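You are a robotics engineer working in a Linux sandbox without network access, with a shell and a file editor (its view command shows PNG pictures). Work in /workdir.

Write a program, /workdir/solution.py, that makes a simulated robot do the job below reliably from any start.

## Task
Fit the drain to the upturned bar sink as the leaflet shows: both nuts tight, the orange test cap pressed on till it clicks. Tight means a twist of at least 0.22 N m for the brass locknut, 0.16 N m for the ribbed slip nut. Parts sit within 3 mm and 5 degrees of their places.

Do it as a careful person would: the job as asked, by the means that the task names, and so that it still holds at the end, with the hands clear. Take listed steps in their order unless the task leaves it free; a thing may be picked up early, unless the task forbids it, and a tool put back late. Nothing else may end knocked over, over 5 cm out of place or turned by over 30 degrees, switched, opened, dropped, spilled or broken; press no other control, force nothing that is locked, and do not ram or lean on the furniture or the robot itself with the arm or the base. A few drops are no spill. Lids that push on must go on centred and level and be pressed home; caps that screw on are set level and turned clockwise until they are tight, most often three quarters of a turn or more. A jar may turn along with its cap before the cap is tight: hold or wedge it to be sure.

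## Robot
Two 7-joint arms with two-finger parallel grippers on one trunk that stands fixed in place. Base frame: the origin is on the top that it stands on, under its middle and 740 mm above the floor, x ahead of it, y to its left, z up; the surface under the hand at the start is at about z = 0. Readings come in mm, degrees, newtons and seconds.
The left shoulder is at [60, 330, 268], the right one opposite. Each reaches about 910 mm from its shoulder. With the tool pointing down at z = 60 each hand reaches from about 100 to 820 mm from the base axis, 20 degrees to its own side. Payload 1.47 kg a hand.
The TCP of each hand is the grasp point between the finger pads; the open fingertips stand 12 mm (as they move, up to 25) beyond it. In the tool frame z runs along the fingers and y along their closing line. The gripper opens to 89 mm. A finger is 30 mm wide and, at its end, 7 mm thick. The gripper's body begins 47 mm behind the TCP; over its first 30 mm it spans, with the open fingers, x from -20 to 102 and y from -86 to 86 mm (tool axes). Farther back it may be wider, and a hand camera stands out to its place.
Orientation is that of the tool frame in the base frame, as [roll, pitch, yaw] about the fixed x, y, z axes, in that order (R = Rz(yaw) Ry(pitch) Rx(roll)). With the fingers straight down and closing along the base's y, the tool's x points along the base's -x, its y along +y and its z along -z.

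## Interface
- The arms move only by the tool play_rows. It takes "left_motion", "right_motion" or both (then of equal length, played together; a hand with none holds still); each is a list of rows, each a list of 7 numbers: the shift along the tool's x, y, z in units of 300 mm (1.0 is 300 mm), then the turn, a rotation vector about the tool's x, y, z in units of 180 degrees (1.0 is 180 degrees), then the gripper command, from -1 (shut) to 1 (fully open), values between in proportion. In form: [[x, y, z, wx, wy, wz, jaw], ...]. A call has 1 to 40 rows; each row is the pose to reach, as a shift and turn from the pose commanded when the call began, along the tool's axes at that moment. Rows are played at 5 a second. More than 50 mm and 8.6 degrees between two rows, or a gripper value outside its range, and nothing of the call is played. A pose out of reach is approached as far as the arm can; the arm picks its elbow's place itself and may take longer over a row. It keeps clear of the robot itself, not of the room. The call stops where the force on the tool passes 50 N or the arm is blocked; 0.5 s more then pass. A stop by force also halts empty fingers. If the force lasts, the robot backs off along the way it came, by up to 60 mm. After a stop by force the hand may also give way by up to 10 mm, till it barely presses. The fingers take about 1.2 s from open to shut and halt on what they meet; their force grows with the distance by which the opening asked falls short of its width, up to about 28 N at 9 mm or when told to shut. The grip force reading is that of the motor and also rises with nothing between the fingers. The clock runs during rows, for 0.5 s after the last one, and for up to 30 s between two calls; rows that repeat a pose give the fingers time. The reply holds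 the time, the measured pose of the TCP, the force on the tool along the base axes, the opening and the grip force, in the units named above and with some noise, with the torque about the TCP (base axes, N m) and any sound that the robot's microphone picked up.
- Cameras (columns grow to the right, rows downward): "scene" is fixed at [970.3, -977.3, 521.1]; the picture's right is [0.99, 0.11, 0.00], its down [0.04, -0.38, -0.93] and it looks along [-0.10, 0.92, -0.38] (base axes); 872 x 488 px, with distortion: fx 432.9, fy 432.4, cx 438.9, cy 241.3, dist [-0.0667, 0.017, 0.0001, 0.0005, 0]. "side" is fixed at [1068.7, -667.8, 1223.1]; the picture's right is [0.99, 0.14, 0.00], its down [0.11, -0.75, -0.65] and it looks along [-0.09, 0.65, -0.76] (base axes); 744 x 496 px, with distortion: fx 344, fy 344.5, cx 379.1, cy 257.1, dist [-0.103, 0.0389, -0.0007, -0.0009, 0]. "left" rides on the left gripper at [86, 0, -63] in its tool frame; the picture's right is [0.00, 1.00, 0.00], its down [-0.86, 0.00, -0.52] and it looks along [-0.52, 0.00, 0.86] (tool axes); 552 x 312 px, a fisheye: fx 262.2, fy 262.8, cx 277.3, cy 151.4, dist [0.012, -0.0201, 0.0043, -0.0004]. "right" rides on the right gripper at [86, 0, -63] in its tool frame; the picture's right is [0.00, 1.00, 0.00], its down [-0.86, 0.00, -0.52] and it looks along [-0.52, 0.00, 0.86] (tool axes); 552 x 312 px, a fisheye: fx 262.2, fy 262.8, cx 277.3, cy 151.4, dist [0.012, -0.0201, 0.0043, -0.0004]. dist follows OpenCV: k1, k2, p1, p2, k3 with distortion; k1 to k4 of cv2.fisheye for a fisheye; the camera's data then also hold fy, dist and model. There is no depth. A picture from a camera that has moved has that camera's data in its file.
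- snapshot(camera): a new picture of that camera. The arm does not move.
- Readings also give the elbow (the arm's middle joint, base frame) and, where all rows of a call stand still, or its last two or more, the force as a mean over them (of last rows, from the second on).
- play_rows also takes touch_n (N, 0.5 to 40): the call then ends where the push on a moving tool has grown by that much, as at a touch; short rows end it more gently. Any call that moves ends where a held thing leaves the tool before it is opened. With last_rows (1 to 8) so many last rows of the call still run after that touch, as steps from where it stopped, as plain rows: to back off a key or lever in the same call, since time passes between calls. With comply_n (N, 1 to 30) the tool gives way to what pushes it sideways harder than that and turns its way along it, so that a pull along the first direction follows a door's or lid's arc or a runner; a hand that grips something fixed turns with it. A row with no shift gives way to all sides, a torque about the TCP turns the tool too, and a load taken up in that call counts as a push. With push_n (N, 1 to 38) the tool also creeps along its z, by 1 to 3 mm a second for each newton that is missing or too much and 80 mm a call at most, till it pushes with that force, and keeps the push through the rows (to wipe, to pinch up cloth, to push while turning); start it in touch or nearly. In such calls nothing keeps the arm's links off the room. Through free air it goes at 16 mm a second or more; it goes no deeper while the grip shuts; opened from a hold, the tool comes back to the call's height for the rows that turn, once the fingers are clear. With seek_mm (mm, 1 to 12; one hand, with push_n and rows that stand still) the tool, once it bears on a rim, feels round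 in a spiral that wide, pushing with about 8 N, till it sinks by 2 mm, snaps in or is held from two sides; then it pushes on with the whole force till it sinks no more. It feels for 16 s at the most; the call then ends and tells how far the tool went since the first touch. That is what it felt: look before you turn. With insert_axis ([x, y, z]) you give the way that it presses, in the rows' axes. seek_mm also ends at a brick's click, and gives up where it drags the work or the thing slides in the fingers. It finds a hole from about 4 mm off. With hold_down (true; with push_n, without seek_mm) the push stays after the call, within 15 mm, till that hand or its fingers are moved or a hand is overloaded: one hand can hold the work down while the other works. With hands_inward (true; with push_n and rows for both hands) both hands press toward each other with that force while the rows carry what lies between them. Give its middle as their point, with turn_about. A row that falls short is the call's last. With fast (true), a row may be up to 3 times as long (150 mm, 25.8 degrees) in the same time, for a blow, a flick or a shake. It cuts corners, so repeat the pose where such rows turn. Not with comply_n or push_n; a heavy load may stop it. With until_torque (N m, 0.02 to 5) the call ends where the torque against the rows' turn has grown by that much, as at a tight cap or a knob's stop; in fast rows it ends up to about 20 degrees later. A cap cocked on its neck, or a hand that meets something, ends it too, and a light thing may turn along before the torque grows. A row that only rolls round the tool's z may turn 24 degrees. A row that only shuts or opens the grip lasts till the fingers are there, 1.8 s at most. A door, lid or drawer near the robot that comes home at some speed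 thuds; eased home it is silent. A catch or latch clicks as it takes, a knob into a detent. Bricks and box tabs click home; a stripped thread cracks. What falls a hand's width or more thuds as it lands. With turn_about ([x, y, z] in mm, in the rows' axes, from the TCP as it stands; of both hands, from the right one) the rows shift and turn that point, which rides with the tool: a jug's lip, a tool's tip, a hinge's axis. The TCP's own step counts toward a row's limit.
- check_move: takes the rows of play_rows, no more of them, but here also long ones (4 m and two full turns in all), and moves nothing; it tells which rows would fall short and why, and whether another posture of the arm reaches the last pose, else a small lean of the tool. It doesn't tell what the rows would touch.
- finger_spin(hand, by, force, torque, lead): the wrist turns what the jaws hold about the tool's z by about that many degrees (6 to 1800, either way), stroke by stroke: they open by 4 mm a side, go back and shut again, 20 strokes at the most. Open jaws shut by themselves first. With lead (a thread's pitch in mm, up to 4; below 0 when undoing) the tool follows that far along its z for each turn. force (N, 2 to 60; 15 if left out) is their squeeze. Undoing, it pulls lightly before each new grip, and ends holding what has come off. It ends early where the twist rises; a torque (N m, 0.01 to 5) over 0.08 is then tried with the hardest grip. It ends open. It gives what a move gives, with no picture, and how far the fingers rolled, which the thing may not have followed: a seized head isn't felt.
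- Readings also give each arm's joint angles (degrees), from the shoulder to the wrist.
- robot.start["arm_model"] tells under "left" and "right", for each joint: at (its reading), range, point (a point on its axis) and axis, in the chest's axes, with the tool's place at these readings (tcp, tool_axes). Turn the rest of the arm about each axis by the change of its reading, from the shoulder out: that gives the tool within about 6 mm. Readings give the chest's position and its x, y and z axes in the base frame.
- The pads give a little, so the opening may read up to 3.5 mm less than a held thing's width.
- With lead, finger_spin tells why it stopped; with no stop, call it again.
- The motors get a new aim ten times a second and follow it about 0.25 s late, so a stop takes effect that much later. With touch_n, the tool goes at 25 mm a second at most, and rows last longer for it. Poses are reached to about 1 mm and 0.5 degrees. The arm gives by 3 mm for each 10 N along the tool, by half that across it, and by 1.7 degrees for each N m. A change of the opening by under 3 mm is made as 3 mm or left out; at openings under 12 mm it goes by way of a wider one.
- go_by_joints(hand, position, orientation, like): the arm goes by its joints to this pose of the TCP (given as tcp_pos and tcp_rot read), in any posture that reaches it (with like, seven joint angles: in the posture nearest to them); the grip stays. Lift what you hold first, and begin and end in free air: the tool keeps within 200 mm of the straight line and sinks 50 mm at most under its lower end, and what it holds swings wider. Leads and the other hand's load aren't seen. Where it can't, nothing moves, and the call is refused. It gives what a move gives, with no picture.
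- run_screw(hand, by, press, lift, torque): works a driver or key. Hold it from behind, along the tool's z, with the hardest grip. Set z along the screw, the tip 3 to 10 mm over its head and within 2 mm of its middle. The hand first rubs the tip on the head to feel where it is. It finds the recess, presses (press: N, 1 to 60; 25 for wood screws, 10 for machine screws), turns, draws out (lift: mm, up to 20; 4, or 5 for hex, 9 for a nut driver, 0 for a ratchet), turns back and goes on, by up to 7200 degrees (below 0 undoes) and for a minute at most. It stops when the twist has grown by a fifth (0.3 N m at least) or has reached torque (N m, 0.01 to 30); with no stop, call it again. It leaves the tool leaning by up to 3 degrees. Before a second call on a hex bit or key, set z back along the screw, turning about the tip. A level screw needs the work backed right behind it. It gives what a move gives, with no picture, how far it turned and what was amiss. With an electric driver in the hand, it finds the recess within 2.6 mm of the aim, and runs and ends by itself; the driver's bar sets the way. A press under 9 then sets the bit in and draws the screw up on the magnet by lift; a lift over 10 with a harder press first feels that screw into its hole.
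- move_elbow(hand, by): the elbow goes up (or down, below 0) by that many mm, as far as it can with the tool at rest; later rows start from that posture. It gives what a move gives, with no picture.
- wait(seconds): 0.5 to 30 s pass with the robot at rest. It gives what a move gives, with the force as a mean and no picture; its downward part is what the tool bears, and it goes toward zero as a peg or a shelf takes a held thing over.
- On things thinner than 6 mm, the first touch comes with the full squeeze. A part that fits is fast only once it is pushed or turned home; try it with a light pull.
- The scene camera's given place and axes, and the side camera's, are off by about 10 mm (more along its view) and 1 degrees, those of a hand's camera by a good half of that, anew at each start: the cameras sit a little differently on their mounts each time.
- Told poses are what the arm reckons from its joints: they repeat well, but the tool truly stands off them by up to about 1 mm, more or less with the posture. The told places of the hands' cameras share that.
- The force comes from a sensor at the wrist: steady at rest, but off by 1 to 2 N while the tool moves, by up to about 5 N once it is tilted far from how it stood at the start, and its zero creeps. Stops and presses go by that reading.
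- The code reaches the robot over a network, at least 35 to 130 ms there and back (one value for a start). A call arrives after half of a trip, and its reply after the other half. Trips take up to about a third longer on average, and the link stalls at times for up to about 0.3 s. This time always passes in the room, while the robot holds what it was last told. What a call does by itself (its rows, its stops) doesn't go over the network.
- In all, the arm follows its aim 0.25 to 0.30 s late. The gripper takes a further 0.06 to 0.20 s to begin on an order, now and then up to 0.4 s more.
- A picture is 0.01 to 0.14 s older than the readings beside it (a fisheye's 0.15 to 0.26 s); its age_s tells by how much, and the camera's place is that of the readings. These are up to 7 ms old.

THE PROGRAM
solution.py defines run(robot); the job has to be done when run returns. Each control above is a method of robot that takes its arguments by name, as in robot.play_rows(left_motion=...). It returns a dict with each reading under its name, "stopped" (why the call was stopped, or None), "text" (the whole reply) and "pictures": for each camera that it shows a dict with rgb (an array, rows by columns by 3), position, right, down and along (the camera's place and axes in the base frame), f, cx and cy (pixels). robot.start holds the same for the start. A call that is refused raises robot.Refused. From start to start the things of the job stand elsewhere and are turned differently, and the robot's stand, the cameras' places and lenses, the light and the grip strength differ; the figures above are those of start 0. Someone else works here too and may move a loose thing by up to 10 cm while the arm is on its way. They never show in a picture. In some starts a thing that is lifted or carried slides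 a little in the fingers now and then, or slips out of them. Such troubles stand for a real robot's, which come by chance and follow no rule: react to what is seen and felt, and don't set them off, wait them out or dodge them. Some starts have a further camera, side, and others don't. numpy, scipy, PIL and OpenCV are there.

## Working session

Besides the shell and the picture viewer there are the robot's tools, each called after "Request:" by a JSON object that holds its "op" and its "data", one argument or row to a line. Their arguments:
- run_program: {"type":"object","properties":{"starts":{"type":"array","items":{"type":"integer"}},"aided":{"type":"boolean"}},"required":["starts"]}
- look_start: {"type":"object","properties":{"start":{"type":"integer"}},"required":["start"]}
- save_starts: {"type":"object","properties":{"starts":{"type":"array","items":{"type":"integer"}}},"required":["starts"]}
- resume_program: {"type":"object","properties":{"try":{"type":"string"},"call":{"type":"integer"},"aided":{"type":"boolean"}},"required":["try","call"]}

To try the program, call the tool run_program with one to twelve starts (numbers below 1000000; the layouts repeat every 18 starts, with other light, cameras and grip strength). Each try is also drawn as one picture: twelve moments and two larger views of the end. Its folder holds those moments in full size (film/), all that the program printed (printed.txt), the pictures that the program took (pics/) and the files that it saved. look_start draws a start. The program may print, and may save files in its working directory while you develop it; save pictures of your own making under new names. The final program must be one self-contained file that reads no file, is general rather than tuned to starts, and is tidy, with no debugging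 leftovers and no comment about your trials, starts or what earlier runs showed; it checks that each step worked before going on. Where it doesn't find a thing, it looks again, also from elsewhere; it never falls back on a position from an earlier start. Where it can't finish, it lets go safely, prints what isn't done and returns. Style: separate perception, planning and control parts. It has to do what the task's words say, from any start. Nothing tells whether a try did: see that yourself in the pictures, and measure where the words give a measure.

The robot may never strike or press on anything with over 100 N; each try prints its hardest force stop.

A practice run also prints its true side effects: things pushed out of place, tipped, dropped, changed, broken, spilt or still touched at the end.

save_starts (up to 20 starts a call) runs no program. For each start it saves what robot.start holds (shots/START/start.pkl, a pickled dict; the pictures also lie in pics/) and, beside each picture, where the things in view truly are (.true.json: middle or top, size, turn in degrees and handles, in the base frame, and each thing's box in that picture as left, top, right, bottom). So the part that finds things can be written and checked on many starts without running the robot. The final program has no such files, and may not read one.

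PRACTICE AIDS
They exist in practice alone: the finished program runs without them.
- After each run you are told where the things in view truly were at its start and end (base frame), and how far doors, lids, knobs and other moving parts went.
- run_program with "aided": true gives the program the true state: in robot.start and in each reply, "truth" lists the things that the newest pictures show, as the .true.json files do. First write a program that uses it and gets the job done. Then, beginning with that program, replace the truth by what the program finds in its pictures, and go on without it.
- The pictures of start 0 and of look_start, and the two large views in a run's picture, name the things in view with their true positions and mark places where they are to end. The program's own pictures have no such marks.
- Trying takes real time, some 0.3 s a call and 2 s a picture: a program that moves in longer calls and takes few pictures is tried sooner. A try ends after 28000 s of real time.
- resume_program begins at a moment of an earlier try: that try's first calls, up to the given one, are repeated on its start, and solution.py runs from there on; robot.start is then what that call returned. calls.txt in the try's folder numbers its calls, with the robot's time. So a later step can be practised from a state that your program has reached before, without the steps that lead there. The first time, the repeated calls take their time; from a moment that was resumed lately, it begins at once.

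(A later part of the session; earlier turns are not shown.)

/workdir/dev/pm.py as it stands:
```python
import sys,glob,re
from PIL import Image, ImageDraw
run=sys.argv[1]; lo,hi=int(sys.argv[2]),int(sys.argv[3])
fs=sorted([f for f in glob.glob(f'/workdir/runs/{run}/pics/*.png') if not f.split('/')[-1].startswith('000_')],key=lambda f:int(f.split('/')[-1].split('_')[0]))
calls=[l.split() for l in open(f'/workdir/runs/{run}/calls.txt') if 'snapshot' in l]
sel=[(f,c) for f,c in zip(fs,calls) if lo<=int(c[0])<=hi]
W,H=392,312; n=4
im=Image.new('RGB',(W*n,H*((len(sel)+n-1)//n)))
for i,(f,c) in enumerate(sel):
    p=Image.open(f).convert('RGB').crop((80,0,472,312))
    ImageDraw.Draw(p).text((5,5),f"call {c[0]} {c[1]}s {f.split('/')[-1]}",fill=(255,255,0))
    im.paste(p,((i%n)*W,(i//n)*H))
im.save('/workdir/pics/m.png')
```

```bash
cd /workdir; cat src/j_fitter.py
```

```text
@dataclass
class Grasp:
    part: Part
    arm: Arm
    held: Pose    # the part in the tool frame
    origin: Pose  # where the part lay
    width: float
    failed_yaws: list = field(default_factory=list)


class Fitter:
    """The handwork: taking, placing, screwing down and pressing on."""
    MOST_TURNS, HARDEST_PRESS = 5.0, 44.0

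    def __init__(self, mover, scout):
        self.mover, self.scout, self.cell = mover, scout, mover.cell
        self.grasp = None
        self.failed_grasps, self.placing_costs, self.last_seen = [], {}, {}
        self.tamp_angles = itertools.cycle((0, 0, 90, 45))

    def take(self, part, for_spigot=True):
        """Pick a part up, as a rule in such a way that it can go on the spigot."""
        cell, views = self.cell, []

        def surcharge(arm, option):
            return self.placing_cost(arm, part, cell.loose[part].within(option.poses[-1])) if for_spigot else 0.0

        self.last_seen[part] = cell.loose[part].centre
        across = bearing(cell.bench.axes[:, 0]) if self.on_rails(part) else None
        arm = self.go_to_part(part, across, surcharge)
        for _ in range(6):
            self.look_before_taking(arm, part, views)
            across = rail_bearing(views[0], cell.loose[part]) - 90 if self.on_rails(part) else None
            option = self.nearby_grasp(arm, part, across, surcharge)
            if option is None:
                arm, views = self.go_to_part(part, across, surcharge), []
                continue
            was_near = np.linalg.norm(option.poses[1].centre - arm.tool.centre) < 8
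            arm.grip(part.width + PRE_OPEN)
            arm.settle(option.poses[1])
            if was_near:
                return self.close_on(arm, part, option)
        raise Setback(f"the {part.name} is not seen in the same place twice")

    def look_before_taking(self, arm, part, views):
        """Look at the part on the way to it. A way from which it cannot be made out counts as one that has failed."""
        self.failed_grasps.append(Pose(self.cell.loose[part].centre, arm.tool.axes))
        self.scout.look_closer(arm, part, views)
        self.failed_grasps.pop()

    def on_rails(self, part):
        return part in RINGS and abs(part.shape.lowest(self.cell.loose[part]) - RAIL_TOP) < 5

    def lies_flat(self, part):
        return self.cell.loose[part].tilt < FLAT and not self.on_rails(part)

    def placing_cost(self, arm, part, held):
        """How awkward it is for the arm to bring the part to the spigot, held like that; endless where it cannot."""
        if held.tilt < (180 - WASHER_LEAN if part is WASHER else 95):
            return np.inf
        key = arm.name, part, round(bearing(held.axis[[0, 2]]) / 6)
        if key not in self.placing_costs:
            cost = self.mover.planner.least_cost(place_options(self.cell, part, held), [arm])
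            self.placing_costs[key] = max(cost - 10, 0)
        return self.placing_costs[key]

    def can_place(self):
        return self.placing_cost(self.grasp.arm, self.grasp.part, self.grasp.held) < np.inf

    def go_to_part(self, part, across, surcharge):
        if part is TAILPIECE and self.cell.loose[part].tilt > 120:
            raise Setback(f"the {part.name} stands on its head")
        options = grasp_options(self.cell, part, across, self.failed_grasps)
        arm = self.mover.start(options, self.mover.arms, surcharge=surcharge).arm
        arm.grip(part.width + PRE_OPEN)
        return arm

    def nearby_grasp(self, arm, part, across, surcharge):
        """The best grasp that a short straight move leads to, or None."""
        options, tool = grasp_options(self.cell, part, across, self.failed_grasps), arm.tool
        turns = [np.linalg.norm(turn_between(tool.axes, option.poses[1].axes)) for option in options]
        near = [Plan(option.cost + 0.8 * angle, arm, arm.posture, option) for option, angle in zip(options, turns)
                if angle < 35 and np.linalg.norm(np.cross(option.poses[1].centre - tool.centre, tool.axis)) < 45]
        clear = (plan for plan in sorted(near, key=lambda plan: plan.cost)
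                 if self.mover.is_clear(arm, plan.option.poses[1:]))
        return next((plan.option for plan in surcharged(clear, surcharge)), None)

    def close_on(self, arm, part, option):
        """Go down round the part, grip it, lift it and see that it has come along."""
        pose, above, goal = self.cell.loose[part], arm.aim, option.poses[2]
        self.failed_grasps.append(goal)
        if arm.feel(goal.within(option.poses[1]).carried_by(above), step=3.0, force=4.0):
            arm.move(arm.aim.drawn_back(0.5))
            if (goal.centre - arm.tool.centre) @ goal.axis > option.scope + 1.0:
                arm.move(above)
                raise Setback(f"a finger met something beside the {part.name}")
        if part in (GASKET, FRICTION_RING) and self.lies_flat(part):
            arm.grip(part.width + 6)
            arm.feel(arm.aim.raised(-4.0), force=2.5)  # a thin ring needs the fingertips right down on the top
        held = pose.within(arm.tool)
        self.shut_on(arm, part)
        if part.offset and self.on_rails(part):
            held = self.take_deeper(arm, part, held)
        self.failed_grasps.pop()
        centred = Pose(vec(held.centre[0], -part.offset, held.centre[2]), held.axes)
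        self.grasp = Grasp(part, arm, centred, held.carried_by(arm.tool), arm.opening)
        del self.cell.loose[part]
        on_stack = gap_xy(pose.centre, self.cell.sink.centre) < 12
        arm.move(arm.aim.raised(max(25, on_stack * (self.cell.stack_top() + 10 - part.shape.lowest(pose)))), step=8.0)
        self.mover.move_clear(arm, [arm.aim.drawn_back(50), arm.aim.raised(30)])
        self.check_held(self.mover.look(arm))

    @staticmethod
    def shut_on(arm, part):
        arm.grip(0.0)
        if abs(arm.opening - part.width) > (6.0 if part.offset else 3.5):
            arm.grip(part.width + PRE_OPEN)
            arm.move(arm.aim.drawn_back(50))
            raise Setback(f"the fingers did not close on the {part.name}")

    def take_deeper(self, arm, part, held):
        """Draw a ring that is held by its wall aside till the inner finger clears the rail, and take it lower down."""
        height = arm.tool.centre[2]
        arm.shift(14.0 * arm.tool.axes[:, 1] + 0.5 * UP, step=4.0)
        arm.grip(part.width + 6)
        arm.feel(arm.aim.raised(-6.0))
        self.shut_on(arm, part)
        return held.carried_by(arm.tool).raised(height - arm.tool.centre[2]).within(arm.tool)

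    def sweep(self, options, dip=0.0):
        """Set the shut fingers down, draw them along and lift them off; returns the arm and the way they went."""
        plan = self.mover.start(options, self.mover.arms)
        arm, (_, near, down, away) = plan.arm, plan.option.poses
        arm.grip(0.0)
        arm.settle(near)
        arm.feel(down.within(near).carried_by(arm.aim))
        arm.feel(Pose(at_height(away.centre, arm.aim.centre[2] - dip), away.axes), step=3.0, force=10.0)
        arm.move(arm.aim.raised(60))
        return arm, unit(away.centre - down.centre)

    def drag_out(self, part):
        """Draw a part away from the bowl's wall with a corner of the shut fingers."""
        pose, (_, way) = self.cell.loose[part], self.sweep(drag_options(self.cell, part), dip=0.4)
        self.cell.loose[part] = Pose(pose.centre + DRAG * way, pose.axes)

    def shove(self, part):
        """Push a ring that lies off the middle on the spigot's top till it drops over it."""
        arm, _ = self.sweep(shove_options(self.cell, part))
        arm.grip(75.0)
        self.scout.inspect(self.mover.look(arm), part, part.rest)

    def check_grip(self):
        """Feel that the part is still between the fingers. One that has gone is looked for below the hand first."""
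        grasp = self.grasp
        if grasp and grasp.arm.opening < max(grasp.width - 6, 0.4 * grasp.width):
            self.grasp, self.last_seen[grasp.part] = None, grasp.arm.tool.centre
            self.cell.let_go.add(grasp.part)
            raise Setback(f"the {grasp.part.name} is not in the hand")

    def check_held(self, view):
        """See how the part now sits between the fingers."""
        self.check_grip()
        sighting = sight_held(self.grasp.part, view, self.grasp.held)
        if sighting.score > self.scout.HELD:
            self.grasp.held = sighting.pose.within(view.tool)

    def lay_ready(self):
        """Lay the held part down again, so placed and turned that it can be taken for the spigot."""
        grasp = self.grasp

        def unless_handy(_, option):
            cell = replace(self.cell, loose={**self.cell.loose, grasp.part: grasp.held.carried_by(option.poses[-1])})
            options = [option for option in grasp_options(cell, grasp.part) if option.cost < 8]
            return 0.0 if self.mover.planner.least_cost(options, self.mover.arms) < 30 else np.inf

        self.set_down(lay_down_options(self.cell, grasp.part, grasp.held, grasp.origin), unless_handy)

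    def hand_over(self):
        """Pass a part that lay the wrong way up to the other hand, which takes it from the right end."""
        mover, grasp = self.mover, self.grasp
        part, giver, taker = grasp.part, grasp.arm, mover.planner.other(grasp.arm)

        def takeovers(tool):
            return takeover_options(part, grasp.held.carried_by(tool), tool)

        def taking_cost(_, option):
            return mover.planner.least_cost(takeovers(option.poses[0]), [taker])

        def placing_cost(arm, option):
            return self.placing_cost(arm, part, grasp.held.carried_by(giver.tool).within(option.poses[1]))

        mover.park(taker)
        offers = offer_options(self.cell, grasp.held, np.sign(taker.kin.shoulder[1]))
        mover.start(offers, [giver], surcharge=taking_cost)
        self.check_held(mover.look(giver))
        far, near = mover.start(takeovers(giver.tool), [taker], surcharge=placing_cost, staying=giver).option.poses
        taker.grip(part.width + PRE_OPEN)
        taker.settle(near)
        if taker.feel(taker.aim.drawn_back(-HANDOVER_GAP), step=3.0, force=5.0):
            taker.move(far)
            raise Setback(f"the hands met in passing the {part.name}")
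        self.shut_on(taker, part)
        held = grasp.held.carried_by(giver.tool).within(taker.tool)
        self.release(giver)
        centred = Pose(held.centre * vec(1, 0, 1), held.axes)
        self.grasp = Grasp(part, taker, centred, Pose(grasp.origin.centre), taker.opening)
        giver.move(giver.aim.drawn_back(2 * HANDOVER_GAP))
        self.check_held(mover.look(taker))

    def put_back(self):
        """Set the held part down where it was taken, unless that was on the sink, or else on the bench near there."""
        grasp = self.grasp
        options = lay_down_options(self.cell, grasp.part, grasp.held, grasp.origin)
        if grasp.origin.centre[2] < BOWL_TOP:
            tool = grasp.held.carrier(grasp.origin)
            options.append(Option(0.0, [tool.raised(25).drawn_back(70), tool.raised(25), tool]))
        self.set_down(options)

    def set_down(self, options, surcharge=None):
        grasp, arm = self.grasp, self.grasp.arm
        _, near, down = self.mover.start(options, [arm], surcharge=surcharge).option.poses
        arm.move(near)
        arm.feel(down.raised(-4))
        self.cell.loose[grasp.part] = grasp.held.carried_by(arm.tool)
        self.release(arm)
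        arm.move(arm.aim.drawn_back(70))

    def release(self, arm):
        arm.grip(self.grasp.part.width + PRE_OPEN)
        self.cell.let_go.add(self.grasp.part)
        self.grasp = None

    def place(self):
        """Lower the held part onto the stack, let it go there and see how it rests."""
        cell, grasp = self.cell, self.grasp
        part, arm = grasp.part, grasp.arm
        self.mover.start(place_options(cell, part, grasp.held, grasp.failed_yaws), [arm])
        target, yaw = self.find_target(self.mover.look(arm)), bearing(arm.tool.axes[:, 1]) + 90
        grasp.failed_yaws.append(yaw)
        for probes in probe_groups(part):
            over, near, down = lowering(cell, part, grasp.held, target, yaw)
            if not self.mover.is_clear(arm, [over, near, down]):
                raise NoWay(f"the {part.name} cannot be lowered as it is held")
            arm.move(over)
            arm.settle(near)
            if self.lower(arm, down.within(near).carried_by(arm.aim), probes):
                break
            arm.move(over)
            self.check_held(self.mover.look(arm))
        else:
            raise Setback(f"the {part.name} did not go on")
        cell.fitted[part] = grasp.held.carried_by(arm.tool)
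        self.last_seen[part] = cell.sink.centre
        self.release(arm)
        back = max(cell.stack_top() + 75 - arm.aim.centre[2], 40)
        self.mover.move_clear(arm, [arm.aim.drawn_back(back), arm.aim.raised(back)])
        self.scout.inspect(self.mover.look(arm), part, part.rest)

    def find_target(self, view):
        """The middle of the stack's top, from a view past the held part."""
        cell, grasp = self.cell, self.grasp
        self.check_held(view)
        hiding = [(grasp.part.shape, grasp.held.carried_by(view.tool))]
        self.scout.check_stack(view, hiding)
        if TAILPIECE not in cell.fitted:
            return cell.sink.centre
        hiding += [(shape, pose) for shape, pose in cell.stack() if shape is not TAILPIECE.shape]
        tube = fit(TAILPIECE.shape, cell.fitted[TAILPIECE], [view], (1.5, 1.5, 0.1, 1, 1, 0.1), hiding)
        return tube.place(vec(0, 0, TAILPIECE.shape.high))

    def lower(self, arm, goal, probes):
        """Feel the part down; where it bears on a rim, try again a little to the side."""
        part, held = self.grasp.part, self.grasp.held
        for offset in probes:
            aside = Pose(goal.centre + turn(UP, bearing(goal.axes[:, 1]) + 90) @ offset, goal.axes)
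            arm.move(Pose(at_height(aside.centre, arm.aim.centre[2]), goal.axes))
            if not arm.feel(aside) and part is LOCKNUT:
                self.feel_for_thread(arm)
            tips = arm.tool.place(fingertip(part.width) * UP)
            on_tips = (part is WASHER or part.offset) and tips[2] < SPIGOT_TOP + 2.2
            if on_tips or held.carried_by(arm.tool).centre[2] < part.release[1]:
                return True
            arm.move(arm.aim.raised(6.0 if part is SLIP_NUT else 3.0))
        return False

    def feel_for_thread(self, arm):
        """Lift a locknut that has gone down without meeting its thread. It catches on it, or else it is upside down."""
        grasp = self.grasp
        if not arm.feel(arm.aim.raised(self.cell.stack_top() + 10 - grasp.part.shape.low - grasp.part.release[0])):
            self.turn_over()

    def turn_over(self):
        """Turn over a nut that has just been lifted off the spigot: upside down it takes no thread."""
        grasp = self.grasp
        grasp.held, grasp.origin = grasp.held.turned_over(), grasp.origin.turned_over()
        self.mover.move_clear(grasp.arm, [grasp.arm.aim.raised(40)])
        self.hand_over()
        raise Setback(f"the {grasp.part.name} did not take the thread")

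    def tamp(self, part):
        """Push a ring that is hung up on the spigot down with the fingertips."""
        plan = self.mover.start(tamp_options(self.cell, part, next(self.tamp_angles)), self.mover.arms)
        arm, (above, near, *stages) = plan.arm, plan.option.poses
        arm.grip(TAMPS[0][0])
        arm.settle(near)
        aim = arm.aim
        for (opening, _), down in zip(TAMPS, stages):
            arm.grip(opening)
            arm.feel(down.within(near).carried_by(aim), step=2.5, force=8.0)
            arm.move(arm.aim.raised(2.0))
        arm.move(above)
        arm.grip(75.0)
        self.scout.inspect(self.mover.look(arm), part, part.rest)

    def screw_down(self, part):
        """Turn a nut down its thread stroke by stroke until it is tight; whether it is then seen on its seat."""
        nut = at_height(self.cell.sink.centre, self.cell.fitted[part].centre[2])
        plan = self.mover.start_right_handed(wrench_options(part, Pose(nut, self.cell.fitted[part].axes)))
        arm, (far, near, first), stroke = plan.arm, plan.option.poses[:3], plan.option.scope
        arm.grip(part.width + 11)
        self.scout.check_stack(self.mover.look(arm))
        nut = at_height(self.cell.sink.centre, nut[2])
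        wrench = Wrench(arm, part, nut, bearing(first.axes[:, 1]) + 90)
        arm.settle(wrench.pose().drawn_back(55))
        if not wrench.engage():
            arm.move(near)
            raise Setback(f"the fingers did not get round the {part.name}")
        if nut[2] < part.seat + 3:
            self.check_on_thread(wrench)
        for count in itertools.count():
            tight = wrench.stroke(stroke)
            self.cell.fitted[part] = wrench.nut_pose()
            wrench.go_back()
            if tight or wrench.turned >= 360 * self.MOST_TURNS:
                break
            if count == 0:
                self.check_on_thread(wrench)
        arm.move(wrench.pose().drawn_back(55))
        view = self.mover.look(arm)
        arm.move(far)
        self.scout.inspect(view, part, part.seat)
        return tight and self.cell.is_seated(part)

    def check_on_thread(self, wrench):
        """Try the nut with a light pull; one that comes off is turned over."""
        if wrench.pull(self.cell.stack_top() + 10):
            arm, part = wrench.arm, wrench.part
            self.grasp = Grasp(part, arm, wrench.nut_pose().within(arm.tool), self.cell.fitted.pop(part), arm.opening)
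            self.turn_over()

    def press_cap(self, snaps_before):
        """Press the cap home with the shut fingertips, harder and harder until it is heard to snap."""
        top = self.cell.fitted[CAP].place(vec(0, 0, CAP.shape.high))
        plan = self.mover.start(press_options(top), self.mover.arms)
        arm, (high, near, _) = plan.arm, plan.option.poses
        arm.grip(0.0)
        arm.settle(near)
        idle = arm.force[2]
        arm.feel(near.raised(-12))
        for _ in range(14):
            push = arm.force[2] - idle
            if push > self.HARDEST_PRESS or (self.snaps() > snaps_before and push > 15):
                break
            if arm.play([arm.aim.raised(-2.0)] * 2):
                break
        arm.move(high)
        arm.grip(60.0)
        self.scout.inspect(self.mover.look(arm), CAP, CAP.seat)
        return self.cell.is_seated(CAP) and self.snaps() > snaps_before

    def snaps(self):
        return sum(arm.snaps for arm in self.mover.arms)


class Wrench:
    """A hand used as a wrench on a nut. `angle` counts clockwise from where a stroke begins."""
    LAST_PACE, CREEP, SNUG = 6.0, 1.5, 0.15

    def __init__(self, arm, part, nut, yaw):
        self.arm, self.part, self.thread = arm, part, THREADS[part]
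        self.nut, self.yaw, self.angle, self.turned = nut, yaw, 0.0, 0.0
        self.idle = 0.0

    def pose(self, angle=0.0, sunk=0.0):
        return wrench_pose(self.part, self.nut - sunk * UP, self.yaw - angle)

    def nut_pose(self):
        return Pose(self.nut, turn(UP, self.yaw - self.angle + 22.5))

    def pull(self, height):
        """Whether a light pull lifts the nut off to that height. One that has dropped past its thread catches on it."""
        arm = self.arm
        arm.move(arm.aim.raised(2.5))  # keeps the fingertips off the ring under the locknut
        self.grip()
        start = arm.tool.centre[2]
        caught = arm.feel(arm.aim.raised(height - self.part.shape.low - self.nut[2]))
        risen = arm.tool.centre[2] - start
        self.check_grip()
        if not caught:
            self.nut = self.nut + risen * UP
            return True
        if risen > 4:
            self.nut, self.turned = at_height(self.nut, self.part.rest), 0.0
        self.let_go()
        arm.move(self.pose(self.angle))
        return False

    def engage(self):
        self.arm.feel(self.pose(), step=3.0, force=5.0)
        return np.linalg.norm(self.arm.tool.centre - self.pose().centre) < 4

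    def grip(self):
        self.idle = self.arm.twist_about(self.nut)
        self.arm.grip(0.0)
        self.check_grip()

    def check_grip(self):
        if abs(self.arm.opening - self.part.width) > 5:
            self.let_go()
            raise Setback(f"the fingers do not hold the {self.part.name}")

    def let_go(self):
        self.arm.grip(self.part.width + 11)

    def sinking(self, degrees):
        return min(self.thread.pitch * degrees / 360, self.nut[2] - self.part.seat)

    def stroke(self, end):
        """Turn the nut through a stroke and let go of it; whether it has proved tight."""
        self.grip()
        while self.angle < end - self.CREEP and self.turn_to(end):
            self.grip_anew()
            if self.tighten(end + STROKE_RESERVE) and self.twist_released() > self.thread.enough:
                return True
            self.grip_anew()
        self.let_go()
        return False

    def grip_anew(self):
        self.let_go()
        self.arm.move(self.pose(self.angle))
        self.grip()

    def twist_released(self):
        """Let go; the twist that thereby falls away is the nut's own, whatever the sensor's zero has done."""
        gripped = self.steady_twist()
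        self.let_go()
        return gripped - self.steady_twist()

    def steady_twist(self):
        twists = []
        for _ in range(3):
            self.arm.rest()
            twists.append(self.twist())
        return np.mean(twists)

    def turn_to(self, end):
        """Turn the nut on, following its thread; whether it became snug before the end."""
        start = self.angle
        nearly_home = self.nut[2] - self.sinking(end - start) < self.part.seat + 1.5
        pace = self.LAST_PACE if nearly_home else self.thread.pace
        angles = np.linspace(start, end, int((end - start) / pace) + 2)[1:]
        poses = [self.pose(angle, self.sinking(angle - start)) for angle in angles]
        is_snug = self.arm.play(poses, until_torque=self.SNUG) is not None
        middle, reached = (start + end) / 2, self.yaw - 90 - bearing(self.arm.tool.axes[:, 1])
        self.advance(middle + wrap(reached - middle) if is_snug else end)
        return is_snug

    def advance(self, angle):
        self.nut = self.nut - UP * self.sinking(angle - self.angle)
        self.turned, self.angle = self.turned + angle - self.angle, angle

    def twist(self):
        return self.arm.twist_about(self.nut) - self.idle

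    def tighten(self, end):
        """Creep on, leaning on the nut so that the sink stays put; whether the twist wanted was reached and kept."""
        firm_steps = slack_steps = 0
        while self.angle < end - self.CREEP and slack_steps < 7:
            self.arm.play([self.pose(self.angle + self.CREEP, 2.5)])
            self.advance(self.angle + self.CREEP)
            twist = self.twist()
            if twist > self.thread.enough:
                self.arm.rest()
                twist = min(twist, self.twist())
            firm_steps += twist > self.thread.enough
            slack_steps += twist < self.SNUG
            if twist > self.thread.twist or firm_steps == 4:
                return True
        return False

    def go_back(self):
        """Turn the open hand back to the stroke's start, or to the first of the nut's flats after it."""
        start = self.angle % 45 if self.part.shape.flats else 0.0
        angles = np.linspace(self.angle, start, int((self.angle - start) / (1.25 * self.thread.pace)) + 2)
        if self.arm.play([self.pose(angle) for angle in angles]):
            raise Setback(f"the open hand caught on the {self.part.name}")
        self.angle = start
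```

```bash
cd /workdir; cat src/c_workplace.py src/c_y_close.py src/g_arm.py src/h_mover.py
```

```text
def ramp(values, zero, one):
    return np.clip((values - zero) / (one - zero), 0.0, 1.0)


def wood_map(view):
    """For each pixel: how much it looks like the bench top (0 to 1), and whether it counts at all."""
    return np.dstack([ramp(view.tones[..., 1] - view.wood[1], -0.11, 0.0), view.open_pixels]).astype(np.float32)


def search_border(sheet, views, middle, spread, yaws, wooden):
    """The level pose at which the sheet's border parts wood from other things best, and how well (0 to 1)."""
    maps, best = [wood_map(view) for view in views], (-np.inf, middle, 0.0)
    for step, stride in ((20.0, 3), (5.0, 1)):
        grid = best[1] + np.array([(x, y, 0) for x in np.arange(-spread, spread + 1, step)
                                   for y in np.arange(-spread, spread + 1, step)])
        pairs = sheet.points[::stride] + vec(-1, 1)[:, None, None] * (0.7 * step + 4) * sheet.outward[::stride]
        best = (-np.inf,)
        for yaw in yaws:
            contrast, count = np.zeros(len(grid)), np.full(len(grid), 0.4 * pairs.shape[1])
            for view, likeness in zip(views, maps):
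                values = sample(likeness, view.project(grid[:, None, None] + pairs @ turn(UP, yaw).T))
                counts = values[..., 1].min(axis=1)
                contrast += np.sum((values[:, 0, :, 0] - values[:, 1, :, 0]) * counts, axis=1)
                count += counts.sum(axis=1)
            scores = (1 if wooden else -1) * contrast / count
            best = max(best, (scores.max(), grid[np.argmax(scores)], yaw), key=lambda found: found[0])
        spread, yaws = 30.0, best[2] + (yaws[1] - yaws[0]) * np.arange(-1, 1.1, 0.25)
    return Pose(best[1], turn(UP, best[2])), best[0]


LEVEL_SLACK = (10, 10, 0.01, 0.01, 0.01, 2)


def find_leaflet(views):
    pose, score = search_border(LEAFLET, views, vec(280, 100, 0), 320, np.arange(-70, 71, 6.0), wooden=False)
    return fit(LEAFLET, pose, views, LEVEL_SLACK), score


def find_bench(views, leaflet):
    """The bench's front left corner; the leaflet stands on it and faces about the same way.

    The floor and the cupboards beside it may be of wood too, so its two ends are found by their edges alone.
    """
    middle, yaw = leaflet.place(vec(520, 620, 0)), bearing(leaflet.axes[:, 0])
    rough = search_border(BENCH, views, middle, 260, yaw + np.arange(-16, 17, 2.0), wooden=True)[0]
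    rough = fit(BENCH, rough, views, LEVEL_SLACK)
    shifted = [Pose(rough.place(vec(0, y, 0)), rough.axes) for y in range(-400, 401, 4)]
    return fit(BENCH, max(shifted, key=lambda pose: agreement(BENCH, pose, views)), views, LEVEL_SLACK)


def find_sink(views, middle):
    pose, score = search_border(SINK_RIM, views, at_height(middle, 0), 260, np.arange(0, 90, 7.5), wooden=False)
    return fit(SINK_RIM, pose, views, LEVEL_SLACK).raised(SPIGOT_TOP), score


def find_board(views, middle, cell_size=2.5, reach=330):
    """The board with the two pegs, by the faint lines that its four sides draw on the wood; and how well (0 to 1)."""
    steps = np.arange(-reach, reach, cell_size)
    grid = np.dstack([*np.meshgrid(middle[0] + steps, middle[1] + steps), np.full((len(steps),) * 2, BOARD_TOP)])
    slopes, seen = [], []
    for view in views:
        light = cv2.GaussianBlur(sample(view.tones, view.project(grid))[..., 2], (0, 0), 0.8)
        slopes.append(np.dstack(np.gradient(light)[::-1]))
        seen.append(sample(view.open_pixels.astype(np.float32), view.project(grid)) > 0.5)
    best = (-1.0,)
    for yaw in range(0, 180, 3):
        axes, score = turn(UP, yaw), 1.0
        for across in (0, 1):
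            contrast = np.square(np.array(slopes) @ axes[:2, across])
            lines = np.sum(seen * contrast / (contrast + 0.02 ** 2), axis=0) / np.maximum(np.sum(seen, axis=0), 1)
            for side in (-1, 1):
                kernel = np.zeros((111, 111), np.float32)
                points = BOARD.points[BOARD.outward[:, across] * side > 0.5] @ axes.T / cell_size + 55.5
                kernel[points[:, 1].astype(int), points[:, 0].astype(int)] = 1 / len(points)
                score = score * np.maximum(cv2.filter2D(lines, -1, kernel, borderType=cv2.BORDER_CONSTANT), 0.0) ** 0.25
        where = np.unravel_index(np.argmax(score), score.shape)
        best = max(best, (score[where], Pose(at_height(grid[where], 0), axes)), key=lambda found: found[0])
    return fit(BOARD, best[1], views, LEVEL_SLACK, reaches=(2, 1.5)), best[0]


def calibrate(views, sink):
    """The correction of a hand camera's mount, and the sink's place, from views of the bare spigot."""
    trials = [calibrate_from(vec(0, 0, depth, 0, 0, 0), views, sink) for depth in (0, -14, 14)]
    scores = [agreement(SPIGOT, pose, [view.remount(mount) for view in views]) for mount, pose in trials]
    return trials[np.argmax(scores)]


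def calibrate_from(mount, views, sink):
    views = [view.remount(mount) for view in views]
    alone = [fit(SPIGOT, slide_onto(SPIGOT, sink, view, 22), [view], (5, 5, 3, 0.01, 0.01, 0.01)) for view in views]
    pixels = [view.project(pose.centre) for view, pose in zip(views, alone)]

    def misses(values):
        centre = at_height(values[6:], SPIGOT_TOP)
        seen = [view.remount(values[:6]).project(centre) - pixel for view, pixel in zip(views, pixels)]
        return np.concatenate([*seen, 0.3 * values[:6] / MOUNT_SLACK])

    values = least_squares(misses, np.concatenate([mount, sink.centre[:2]]), loss="soft_l1").x
    misses(values)
    mount, sink = values[:6], Pose(at_height(values[6:], SPIGOT_TOP), sink.axes)
    for _ in range(3):
        sink = fit(SPIGOT, sink, views, (5, 5, 0.01, 0.01, 0.01, 0.01), mount=mount)
    return mount, sink


def rail_bearing(view, ring):
    """The way the rails run under a ring: that of the stripes seen through its hole."""
    points = ring.centre + disc(19.0, 0.7)
    points = points[view.shows(points)]
    light = sample(view.tones, view.project(points))[:, 2]

    def striping(angle):
        bins = np.round((points - ring.centre) @ heading(angle + 90) + 20).astype(int)
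        return np.sum(np.bincount(bins, light - light.mean()) ** 2 / np.maximum(np.bincount(bins), 1))

    return max(range(180), key=striping)


def likeness(shape, pose, view, colours, others=()):
    """A sighting scored by how much of the shape shows its colour, plus the agreement of its edges."""
    surface = pose.place(shape.surface(pose.local(view.frame.centre)))
    surface = surface[unobstructed(surface, view, others)]
    outline = Outline(shape, pose, view, others)
    if len(surface) < 3 or len(outline.points) < 9:
        return Sighting(pose, 0.0)
    return Sighting(pose, float(sample(colours, view.project(surface)).mean()) + outline.agreement())


def best_fit(part, view, starts, slack, axes=np.eye(3), others=()):
    """The best fit from several starts, each a pose and a handicap for how unlikely it is."""
    colours = colour_map(view, part.colour, view.wood)

    def fitted(start, reaches):
        pose = fit(part.shape, start[0], [view], slack, others, axes, reaches=reaches)
        sighting = likeness(part.shape, pose, view, colours, others)
        return sighting.score - start[1], sighting, start

    rough = sorted((fitted(start, (4, 2.5)) for start in starts[1:]), key=lambda found: -found[0])
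    starts = starts[:1] + [start for _, _, start in rough[:4]]
    return max((fitted(start, (4, 3, 2, 1.5, 1.5)) for start in starts), key=lambda found: found[0])[1]


def sight_held(part, view, held):
    """The part between the fingers. It may have slid along the pads or swung, and a ring may droop."""
    pose, closing = held.carried_by(view.tool), view.tool.axes[:, 1]
    sideways = unit(np.cross(UP, closing))
    axes = np.column_stack([sideways, closing, np.cross(sideways, closing)])
    slides = [(x, z, 0, 0) for x in (0, -2, 2, -4, 4, -7, 7, -11, 11) for z in (0, -3, 3, -6, 6, 10)]
    slides += [(x, z, 0, angle) for x, z in ((0, 0), (0, 5), (-9, 4), (9, 4)) for angle in (-20, -10, 10, 20)]
    if part.offset:
        slides += [(x, 6, droop, angle) for x in (0, -10, 10) for droop in (-12, 12) for angle in (0, -15, 15)]
    starts = [(pose.nudged(vec(x, 0, z, droop, angle, 0), axes),
               min(0.04 * abs(x), 0.2) + 0.008 * abs(z) + 0.005 * np.hypot(droop, angle))
              for x, z, droop, angle in slides]
    slack = (1.5 if part is TAILPIECE else 0.3, 0.7, 1.5, 1.0 if part.offset else 0.3, 3, 0.3)
    return best_fit(part, view, starts, slack, axes)


def sight_stack(view, cell, others=()):
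    """The sink's place from the spigot and all that is on it, and how well the picture bears it out."""
    stack = Assembly([(shape, pose.within(cell.sink)) for shape, pose in cell.stack()])
    starts = [cell.sink, slide_onto(stack, cell.sink, view, 12, others)]
    poses = [fit(stack, pose, [view], (3, 3, 0.01, 0.01, 0.01, 0.01), others, reaches=(3, 2, 1.5)) for pose in starts]
    outlines = [Outline(stack, pose, view, others) for pose in poses]
    found = [Sighting(pose, outline.agreement() if len(outline.points) > 30 else 0.0)
             for pose, outline in zip(poses, outlines)]
    return found[0] if found[0].score > found[1].score - 0.03 else found[1]


def sight_on_stack(part, view, cell, expected):
    """The part on the spigot: where it is expected, or hung up higher, level or aslant."""
    others = [(shape, pose) for shape, pose in cell.stack() if shape is not part.shape]
    play, handicap = (0.2, 0.2) if part is SLIP_NUT else (0.6, 0.08)
    to_top = SPIGOT_TOP - expected.centre[2]
    ring_slants = ((0, 9.5, 18), (5, to_top - 9, 36), (7, to_top - 3, 20), (8, to_top + 2, 0))
    slants = ring_slants if part in RINGS else ((0, 4, 13),)
    hung = [expected.raised(height) for height in (4, 8, 14, -5, -9)]
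    hung += [expected.nudged(np.concatenate([off * heading(angle - 90) + rise * UP, tilt * heading(angle)]))
             for off, rise, tilt in slants for angle in range(0, 360, 30)]
    starts = [(expected, 0.0)] + [(pose, handicap) for pose in hung]
    return best_fit(part, view, starts, (play, play, 1.5, 1.5, 1.5, 5), others=others)


def rest_on(shape, pose, level, views, tilt_slack):
    """The best fit among the poses that rest on a level."""
    for reaches in ((3, 2), (2, 1.5)):
        ray = pose.centre - views[-1].frame.centre
        pose = Pose(pose.centre - (shape.lowest(pose) - level) * ray / ray[2], pose.axes)
        pose = fit(shape, pose, views, (3, 3, 0.1, tilt_slack, tilt_slack, 5), reaches=reaches)
    return pose


def refine(part, pose, views, cell):
    """The pose of a loose part from close views. It most likely lies flat on a level, or else leans on one."""
    shape = part.shape
    free = fit(shape, pose, views, (5, 5, 3, 5, 5, 10))
    flat, beyond = part.flattened(free), cell.beyond_board(free.centre)
    found, starts = [(free, 0.1)], [(flat, 0.05, 0.0), (free, 2.0, 0.05)]
    overhangs = 3 < np.linalg.norm(beyond) < shape.radius
    if overhangs:
        starts.append((Pose(flat.centre, turn(heading(bearing(beyond) + 90), 14) @ flat.axes), 2.0, 0.03))
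    for start, tilt_slack, handicap in starts:
        levels = [level for level in LEVELS if abs(level - shape.lowest(start)) < 10]
        found += [(rest_on(shape, start, level, views, tilt_slack),
                   handicap + 0.1 * (overhangs and level == BOARD_TOP)) for level in levels]
    scores = [agreement(shape, at, views) - handicap - 0.2 * ramp(shape.depth_in(at, cell.tops()), 1.5, 5.0)
              for at, handicap in found]
    return found[np.argmax(scores)][0]


def either_way_up(part, pose, view):
    """The pose of a cup, turned over if the view asks for that: its open end is darker inside the rim than on it."""
    shape, eye = part.shape, pose.local(view.frame.centre)
    end, rim = shape.high if eye[2] > 0 else shape.low, shape.profile[:2, 0].mean()
    if abs(unit(eye - end * UP)[2]) < 0.3:
        return pose
    circles = [pose.place(shape.ring(radius, end, np.radians(np.arange(0, 360, 10)))[0]) for radius in (rim - 5.5, rim)]
    inside, on_rim = (np.median(sample(view.tones, view.project(circle))[:, 2]) for circle in circles)
    return pose if (inside < on_rim - 0.17) == (eye[2] < 0) else pose.turned_over()


def sight_again(part, view, expected, cell):
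    """A loose part in a close view, looked for near where it is expected."""
    on_steel = cell.rim(300).distance(expected.centre) < 10
    colours = steel_map(view, part) if on_steel else colour_map(view, part.colour, view.wood)
    if part is LOCKNUT and not on_steel:
        colours = np.maximum(colours, glare_map(view))
    step = np.linalg.norm(expected.centre - view.frame.centre) / view.focal[0] * 1.5
    guesses = [expected, expected.reversed()] if 60 < expected.tilt < 120 else [expected]
    guesses += [best_move(part.shape, pose, view, colours, disc(24, step)).pose for pose in guesses]
    levels = [level for level in LEVELS if abs(level - part.shape.lowest(expected)) < 14]
    if levels:
        any_way = (expected.tilt > 40 or part in cell.let_go) and part is not TAILPIECE
        guesses.append(sight_at(part, view, colours, view.project(guesses[-1].centre), levels, any_way).pose)
    either_way = part in CUPS and (part in cell.let_go or expected.tilt > 40)
    guesses += [pose.turned_over() for pose in guesses if either_way]
    found = [judge(part.shape, refine(part, pose, [view], cell), view, colours) for pose in guesses]
    best = max(found, key=lambda sighting: sighting.score)
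    return Sighting(either_way_up(part, best.pose, view), best.score) if either_way else best


# ----------------------------------------------------------------------------------------------------------------------
# Control: moving the arms, looking round, and the handwork
# ----------------------------------------------------------------------------------------------------------------------

class Arm:
    """Control of one arm. It keeps the last readings and the pose that was last commanded."""

    def __init__(self, robot, readings, name, prepare):
        self.robot, self.readings, self.name = robot, readings, name
        self.prepare = prepare  # is told of each straight move beforehand
        self.kin = Kinematics(readings, name)
        self.aim, self.asked_opening = self.tool, self.opening
        self.mount = self.wood = None
        self.snaps = 0

    def reading(self, key):
        return np.array(self.readings[f"{self.name}_{key}"], float)

    @property
    def tool(self):
        return Pose(self.reading("tcp_pos"),
                    Rotation.from_euler("xyz", self.reading("tcp_rot"), degrees=True).as_matrix())

    @property
    def posture(self):
        return self.reading("joint angles")

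    @property
    def opening(self):
        return float(self.reading("width"))

    @property
    def is_empty(self):
        return self.asked_opening > 0 or self.opening < 3

    @property
    def force(self):
        return self.reading("ft_force")

    def twist_about(self, point):
        """Torque (N m) that holds the tool back when it turns clockwise about an upright line through the point."""
        return (self.reading("wrist_torque") + np.cross(self.tool.centre - point, self.force) / 1000)[2]

    def call(self, control, **arguments):
        try:
            reply = getattr(self.robot, control)(**arguments)
        except self.robot.Refused as refusal:
            raise NoWay(f"{control} was refused: {refusal}") from refusal
        self.readings.update(reply)
        self.snaps += any(line.startswith("heard") and ("snap" in line or "click" in line)
                          for line in reply["text"].splitlines())
        return reply

    def play(self, poses, **options):
        """Lead the tool through the poses, one a row. Returns why it stopped early, or None."""
        jaw = float(np.clip(self.asked_opening / 44.4 - 1, -1, 1))
        for first in range(0, len(poses), 40):
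            steps = [pose.within(self.aim) for pose in poses[first:first + 40]]
            rows = [[*map(float, step.centre / 300), *map(float, turn_between(np.eye(3), step.axes) / 180), jaw]
                    for step in steps]
            reply = self.call("play_rows", **{f"{self.name}_motion": rows}, **options)
            stopped = reply["stopped"] or ("out of reach" if "out of reach" in reply["text"] else None)
            self.aim = self.tool if stopped else poses[first:first + 40][-1]
            if stopped:
                return stopped
        return None

    def head_for(self, goal, step, **options):
        """Go straight towards the goal; open fingers go on when something that they brushed comes free of them."""
        self.prepare(self, [goal])
        for _ in range(3):
            stopped = self.play(poses_between(self.aim, goal, step, 8.0), **options)
            if not (stopped and "left the tool" in stopped and self.asked_opening):
                break
        return stopped

    def move(self, goal, step=25.0):
        stopped = self.head_for(goal, step)
        if stopped:
            raise Setback(f"the {self.name} arm was stopped: {stopped}")

    def feel(self, goal, step=1.5, force=3.5):
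        """Move slowly towards the goal until something is touched; whether that happened."""
        return self.head_for(goal, step, touch_n=force) is not None

    def settle(self, goal):
        """Move there, and work off what the arm falls short by."""
        self.move(goal)
        for _ in range(3):
            miss = np.concatenate([goal.centre - self.tool.centre, turn_between(self.tool.axes, goal.axes)])
            if np.linalg.norm(miss[:3]) < 0.35:
                break
            self.move(self.aim.nudged(0.8 * miss))

    def shift(self, offset, step=25.0):
        self.move(Pose(self.aim.centre + offset, self.aim.axes), step)

    def grip(self, opening):
        if opening != self.asked_opening:
            self.asked_opening = opening
            self.play([self.aim])

    def go_by_joints(self, posture, goal=None):
        goal = goal or self.kin.pose(posture)
        angles = Rotation.from_matrix(goal.axes).as_euler("xyz", degrees=True)
        stopped = self.call("go_by_joints", hand=self.name, position=goal.centre.tolist(), orientation=angles.tolist(),
                            like=posture.tolist())["stopped"]
        self.aim = self.tool if stopped else goal
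        if stopped:
            raise Setback(f"the {self.name} arm was stopped: {stopped}")

    def rest(self, seconds=0.5):
        self.call("wait", seconds=seconds)

    def look(self, screens):
        """A picture from the hand's camera, once the arm is at rest."""
        self.rest()
        picture = self.robot.snapshot(camera=self.name)["pictures"][self.name]
        view = View(picture, self.tool, self.opening, screens, self.wood)
        return view if self.mount is None else view.remount(self.mount)


class Mover:
    """Carries out plans: whole-arm journeys, and short straight moves that are checked beforehand."""

    def __init__(self, robot, cell):
        readings = dict(robot.start)
        self.cell, self.arms = cell, [Arm(robot, readings, name, self.prepare) for name in ("right", "left")]
        self.right, self.left = self.arms
        self.planner = Planner(cell, self.arms)

    def look(self, arm):
        other = self.planner.other(arm)
        return arm.look(other.kin.blocks(other.posture, 0.0))

    def start(self, options, arms, leaflet=True, surcharge=None, staying=None):
        """Bring one of the arms to the first pose of the best option that works out; returns that plan.

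        The other arm makes room, unless it is `staying` or still hooked over the rod.
        """
        staying = staying if self.cell.unhooked else self.left
        keep_off = staying.kin.blocks(staying.posture) if staying else ()
        plans = self.planner.plans(options, arms, leaflet, keep_off)
        for plan in itertools.islice(surcharged(plans, surcharge) if surcharge else plans, 8):
            if (staying or self.make_room(plan)) and self.travel(plan.arm, plan.posture):
                self.mind_the_rod(plan.arm, plan.option.poses)
                if self.is_clear(plan.arm, plan.option.poses, leaflet):
                    return plan
        raise NoWay("no safe way there was found")

    def start_right_handed(self, options):
        """The same for long work, which is left to the arm by the rod only where the other cannot do it."""
        with suppress(NoWay):
            return self.start(options, [self.right])
        return self.start(options, [self.left])

    def mind_the_rod(self, arm, poses):
        """The arm picks its elbow's place itself and may have let it creep towards the rod: swing it back."""
        if arm is self.left and self.cell.unhooked:
            with suppress(NoWay):
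                for posture in self.planner.elbow_swing(arm, poses):
                    arm.go_by_joints(posture, arm.aim)

    def prepare(self, arm, poses):
        """Before any straight move: it is not made if it would take the arm to the rod."""
        self.mind_the_rod(arm, poses)
        if self.cell.unhooked:
            postures = arm.kin.trail(arm.posture[None], [arm.tool, *poses])[0][:, 0]
            gaps = arm.kin.clearance(postures, [self.cell.rail()], fingers=False)
            if gaps.min() < min(5.0, gaps[0] - 1.0):
                raise NoWay(f"the {arm.name} arm would come too near the rod")

    def is_clear(self, arm, poses, leaflet=True):
        blocks, posture = self.planner.blocks_for(arm, leaflet), arm.posture[None]
        now = arm.kin.clearance(posture, blocks, fingers=False)[0]
        return self.planner.gaps_along(arm, posture, [arm.tool, *poses], blocks)[0] > min(6.0, now - 2.0)

    def move_clear(self, arm, goals):
        """Move straight to the first of the goals that the arm has room for, if there is one."""
        for goal in goals:
            if self.is_clear(arm, [goal]):
                return arm.move(goal)

    def travel(self, arm, posture):
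        """Go by joints along a planned route; it is planned anew where the arm strays from it."""
        with suppress(NoWay):
            for _ in range(3):
                if all(self.follow_leg(arm, waypoint) for waypoint in self.planner.route(arm, posture)):
                    return True
        return False

    def follow_leg(self, arm, waypoint):
        """Go in steps short enough to leave the arm no choice of way; whether it kept to them."""
        start = arm.posture
        narrow = arm.kin.gaps(joint_line(start, waypoint), self.cell.room_blocks())[:, :-1].min() < 50
        count = int(np.abs(waypoint - start).max() / (25 if narrow else 42)) + 1
        for posture in np.linspace(start, waypoint, count + 1)[1:]:
            arm.go_by_joints(posture)
            if np.abs(arm.posture - posture).max() > 12:
                return False
        return True

    def make_room(self, plan):
        """Send the other arm away if it is near where this plan leads; whether it is then out of the way."""
        arm, other = plan.arm, self.planner.other(plan.arm)

        def gap():
            blocks = other.kin.blocks(other.posture)
            return self.planner.gaps_along(arm, plan.posture[None], plan.option.poses, blocks)[0]

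        near = min(np.linalg.norm(pose.centre - other.tool.centre) for pose in plan.option.poses) < 250
        way = arm.kin.clearance(joint_line(arm.posture, plan.posture), other.kin.blocks(other.posture)).min()
        if near or way < 35 or gap() < 35:
            self.park(other, arm.kin.blocks(plan.posture))
        return gap() > self.planner.SAFE_GAP

    def park(self, arm, keep_off=()):
        """Put an arm away to its own side."""
        plans = self.planner.plans(park_options(arm.kin.shoulder), [arm], keep_off=keep_off)
        return any(self.travel(arm, plan.posture) for plan in itertools.islice(plans, 3))

    def withdraw(self, arm):
        """Take the hand out from among the things into free air."""
        blocks = self.cell.air_blocks()
        for _ in range(8):
            if arm.kin.clearance(arm.posture[None], blocks)[0] <= 12:
                self.move_clear(arm, [arm.aim.raised(30), arm.aim.drawn_back(30)])

    def unhook(self):
        """Bring the left elbow round the rod, while the right hand holds the leaflet out of its way."""
        cell, left = self.cell, self.left
        if is_hooked(cell, left.kin, left.posture):
            route, home = unhooking(left.posture), cell.leaflet
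            shift = leaflet_shift(cell, left.kin, route)
            if shift.any():
                self.pinch_leaflet(shift)
                self.slide_leaflet(shift)
            try:
                for posture in widen(left.kin, route, self.planner.blocks_for(left) + cell.air_blocks())[2::2]:
                    left.go_by_joints(posture)
            finally:
                if shift.any():
                    self.slide_leaflet(home.centre - cell.leaflet.centre)
                    self.right.grip(PINCH_OPENING)
                    self.right.move(self.right.aim.drawn_back(90))
        cell.unhooked = True
        cell.rail_passed = left.kin.clearance(left.posture[None], [cell.rail(300.0)])[0] > 20

    def pinch_leaflet(self, shift):
        right = self.right
        poses = self.start(pinch_options(self.cell.leaflet, shift), [right], leaflet=False).option.poses
        right.grip(PINCH_OPENING)
        if not right.feel(poses[1], step=5.0, force=5.0):
            right.grip(0.0)
        if not 1.0 < right.opening < 8.0:
            right.grip(PINCH_OPENING)
            right.move(poses[0])
            raise Setback("the fingers did not get hold of the leaflet's edge")

    def slide_leaflet(self, shift):
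        self.right.shift(shift, step=8.0)
        self.cell.leaflet = Pose(self.cell.leaflet.centre + shift, self.cell.leaflet.axes)
```

```bash
cd /workdir; ls runs/090_start233; wc -l runs/090_start233/calls.txt; grep -n -i "left the\|stopp" runs/090_start233/calls.txt | head; sed -n 150,260p runs/090_start233/calls.txt | cut -c1-110
```

```text
calls.txt
film
film.png
pics
printed.txt
solution.py
862 runs/090_start233/calls.txt
150 203.2 s play_rows
151 204.1 s play_rows
152 204.9 s play_rows
153 209.0 s play_rows
154 211.1 s play_rows
155 212.5 s play_rows
156 213.8 s play_rows
157 214.9 s wait
158 215.1 s snapshot
159 217.4 s go_by_joints
160 218.7 s go_by_joints
161 219.9 s go_by_joints
162 221.3 s go_by_joints
163 222.5 s wait
164 222.6 s snapshot
165 224.2 s play_rows
166 225.4 s play_rows
167 226.3 s play_rows
168 227.2 s play_rows
169 228.1 s play_rows
170 228.9 s play_rows
171 234.2 s play_rows
172 235.0 s play_rows
173 236.6 s play_rows
174 237.7 s wait
175 237.8 s snapshot
176 239.8 s go_by_joints
177 242.5 s go_by_joints
178 245.2 s play_rows
179 246.3 s wait
180 246.4 s snapshot
181 249.0 s go_by_joints
182 250.6 s go_by_joints
183 251.8 s wait
184 251.9 s snapshot
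185 254.2 s go_by_joints
186 255.5 s go_by_joints
187 257.4 s play_rows
188 258.5 s wait
189 258.7 s snapshot
190 262.7 s go_by_joints
191 263.8 s wait
192 263.9 s snapshot
193 270.4 s go_by_joints
194 271.8 s go_by_joints
195 272.9 s wait
196 273.1 s snapshot
197 278.8 s go_by_joints
198 280.1 s go_by_joints
199 283.0 s play_rows
200 284.1 s wait
201 284.2 s snapshot
202 286.8 s go_by_joints
203 288.4 s go_by_joints
204 289.5 s wait
205 289.6 s snapshot
206 291.4 s go_by_joints
207 292.6 s wait
208 292.7 s snapshot
209 295.2 s go_by_joints
210 296.8 s go_by_joints
211 297.9 s wait
212 298.0 s snapshot
213 300.2 s go_by_joints
214 301.6 s go_by_joints
215 303.4 s play_rows
216 304.6 s wait
217 304.7 s snapshot
218 307.7 s go_by_joints
219 308.9 s wait
220 309.0 s snapshot
221 312.3 s go_by_joints
222 313.6 s go_by_joints
223 314.8 s wait
224 314.9 s snapshot
225 317.7 s go_by_joints
226 319.8 s go_by_joints
227 321.0 s wait
228 321.1 s snapshot
229 323.7 s go_by_joints
230 325.0 s go_by_joints
231 326.2 s wait
232 326.3 s snapshot
233 329.0 s go_by_joints
234 331.2 s go_by_joints
235 333.4 s go_by_joints
236 334.9 s go_by_joints
237 336.0 s wait
238 336.2 s snapshot
239 340.2 s go_by_joints
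240 342.4 s go_by_joints
241 343.5 s wait
242 343.6 s snapshot
243 347.9 s go_by_joints
244 349.5 s go_by_joints
245 350.6 s wait
246 350.7 s snapshot
247 354.3 s go_by_joints
248 355.4 s wait
249 355.6 s snapshot
250 359.2 s go_by_joints
251 360.3 s wait
252 360.4 s snapshot
253 363.2 s go_by_joints
254 364.4 s wait
255 364.5 s snapshot
256 368.0 s go_by_joints
257 370.4 s go_by_joints
258 372.0 s go_by_joints
259 373.3 s go_by_joints
260 375.8 s go_by_joints
```

```bash
cd /workdir; python dev/pm.py 090_start233 135 260; cp pics/m.png pics/m233a.png; python dev/pm.py 090_start233 260 420; cp pics/m.png pics/m233b.png; sed -n 260,420p runs/090_start233/calls.txt | awk '{printf "%s:%s:%s ", $1,$2,substr($4,1,4)}'
```

```text
260:375.8:go_b 261:377.3:go_b 262:378.4:wait 263:378.5:snap 264:381.3:go_b 265:383.4:go_b 266:385.4:go_b 267:386.6:go_b 268:387.9:go_b 269:390.2:go_b 270:391.6:go_b 271:393.1:go_b 272:394.3:wait 273:394.4:snap 274:397.6:go_b 275:399.1:go_b 276:401.1:go_b 277:402.5:go_b 278:404.3:go_b 279:405.4:wait 280:405.6:snap 281:408.1:go_b 282:409.2:wait 283:409.3:snap 284:412.5:go_b 285:413.6:wait 286:413.7:snap 287:417.1:go_b 288:418.2:wait 289:418.3:snap 290:421.7:go_b 291:423.1:go_b 292:424.3:wait 293:424.4:snap 294:427.1:go_b 295:428.3:wait 296:428.4:snap 297:431.0:go_b 298:432.1:wait 299:432.2:snap 300:434.8:go_b 301:435.9:wait 302:436.1:snap 303:438.7:go_b 304:439.8:wait 305:439.9:snap 306:442.6:go_b 307:444.1:go_b 308:445.6:go_b 309:447.0:go_b 310:448.9:go_b 311:450.1:wait 312:450.2:snap 313:453.0:go_b 314:454.2:wait 315:454.3:snap 316:458.2:go_b 317:459.6:go_b 318:460.8:wait 319:460.9:snap 320:463.9:go_b 321:465.1:wait 322:465.2:snap 323:468.6:go_b 324:469.8:wait 325:469.9:snap 326:473.4:go_b 327:474.9:go_b 328:477.0:go_b 329:478.2:go_b 330:479.5:go_b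 331:482.0:go_b 332:483.6:go_b 333:485.3:go_b 334:486.9:go_b 335:488.6:go_b 336:490.2:go_b 337:491.3:wait 338:491.4:snap 339:495.0:go_b 340:496.7:go_b 341:497.8:wait 342:497.9:snap 343:501.6:go_b 344:503.0:go_b 345:504.1:wait 346:504.3:snap 347:507.3:go_b 348:509.4:go_b 349:510.6:wait 350:510.7:snap 351:514.0:go_b 352:515.1:wait 353:515.3:snap 354:518.1:go_b 355:519.5:go_b 356:520.7:wait 357:520.8:snap 358:523.8:go_b 359:524.9:wait 360:525.0:snap 361:528.2:go_b 362:529.2:go_b 363:531.0:go_b 364:532.1:wait 365:532.2:snap 366:535.7:go_b 367:537.2:go_b 368:538.7:go_b 369:540.2:go_b 370:541.3:go_b 371:542.5:go_b 372:544.6:go_b 373:546.3:go_b 374:548.6:go_b 375:550.1:go_b 376:552.2:go_b 377:554.5:go_b 378:556.9:go_b 379:558.4:go_b 380:560.1:go_b 381:561.7:go_b 382:563.5:go_b 383:564.6:wait 384:564.7:snap 385:567.1:go_b 386:568.3:wait 387:568.4:snap 388:571.9:go_b 389:573.0:wait 390:573.1:snap 391:575.9:go_b 392:577.0:wait 393:577.1:snap 394:580.0:go_b 395:582.4:go_b 396:583.5:wait 397:583.7:snap 398:587.1:go_b 399:588.6:go_b 400:589.8:wait 401:589.9:snap 402:593.7:go_b 403:595.0:go_b 404:596.2:wait 405:596.3:snap 406:598.9:go_b 407:600.0:wait 408:600.1:snap 409:602.9:go_b 410:604.1:wait 411:604.2:snap 412:607.7:go_b 413:608.8:go_b 414:609.9:wait 415:610.0:snap 416:612.8:go_b 417:614.0:wait 418:614.1:snap 419:618.0:go_b 420:619.6:go_b 
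```

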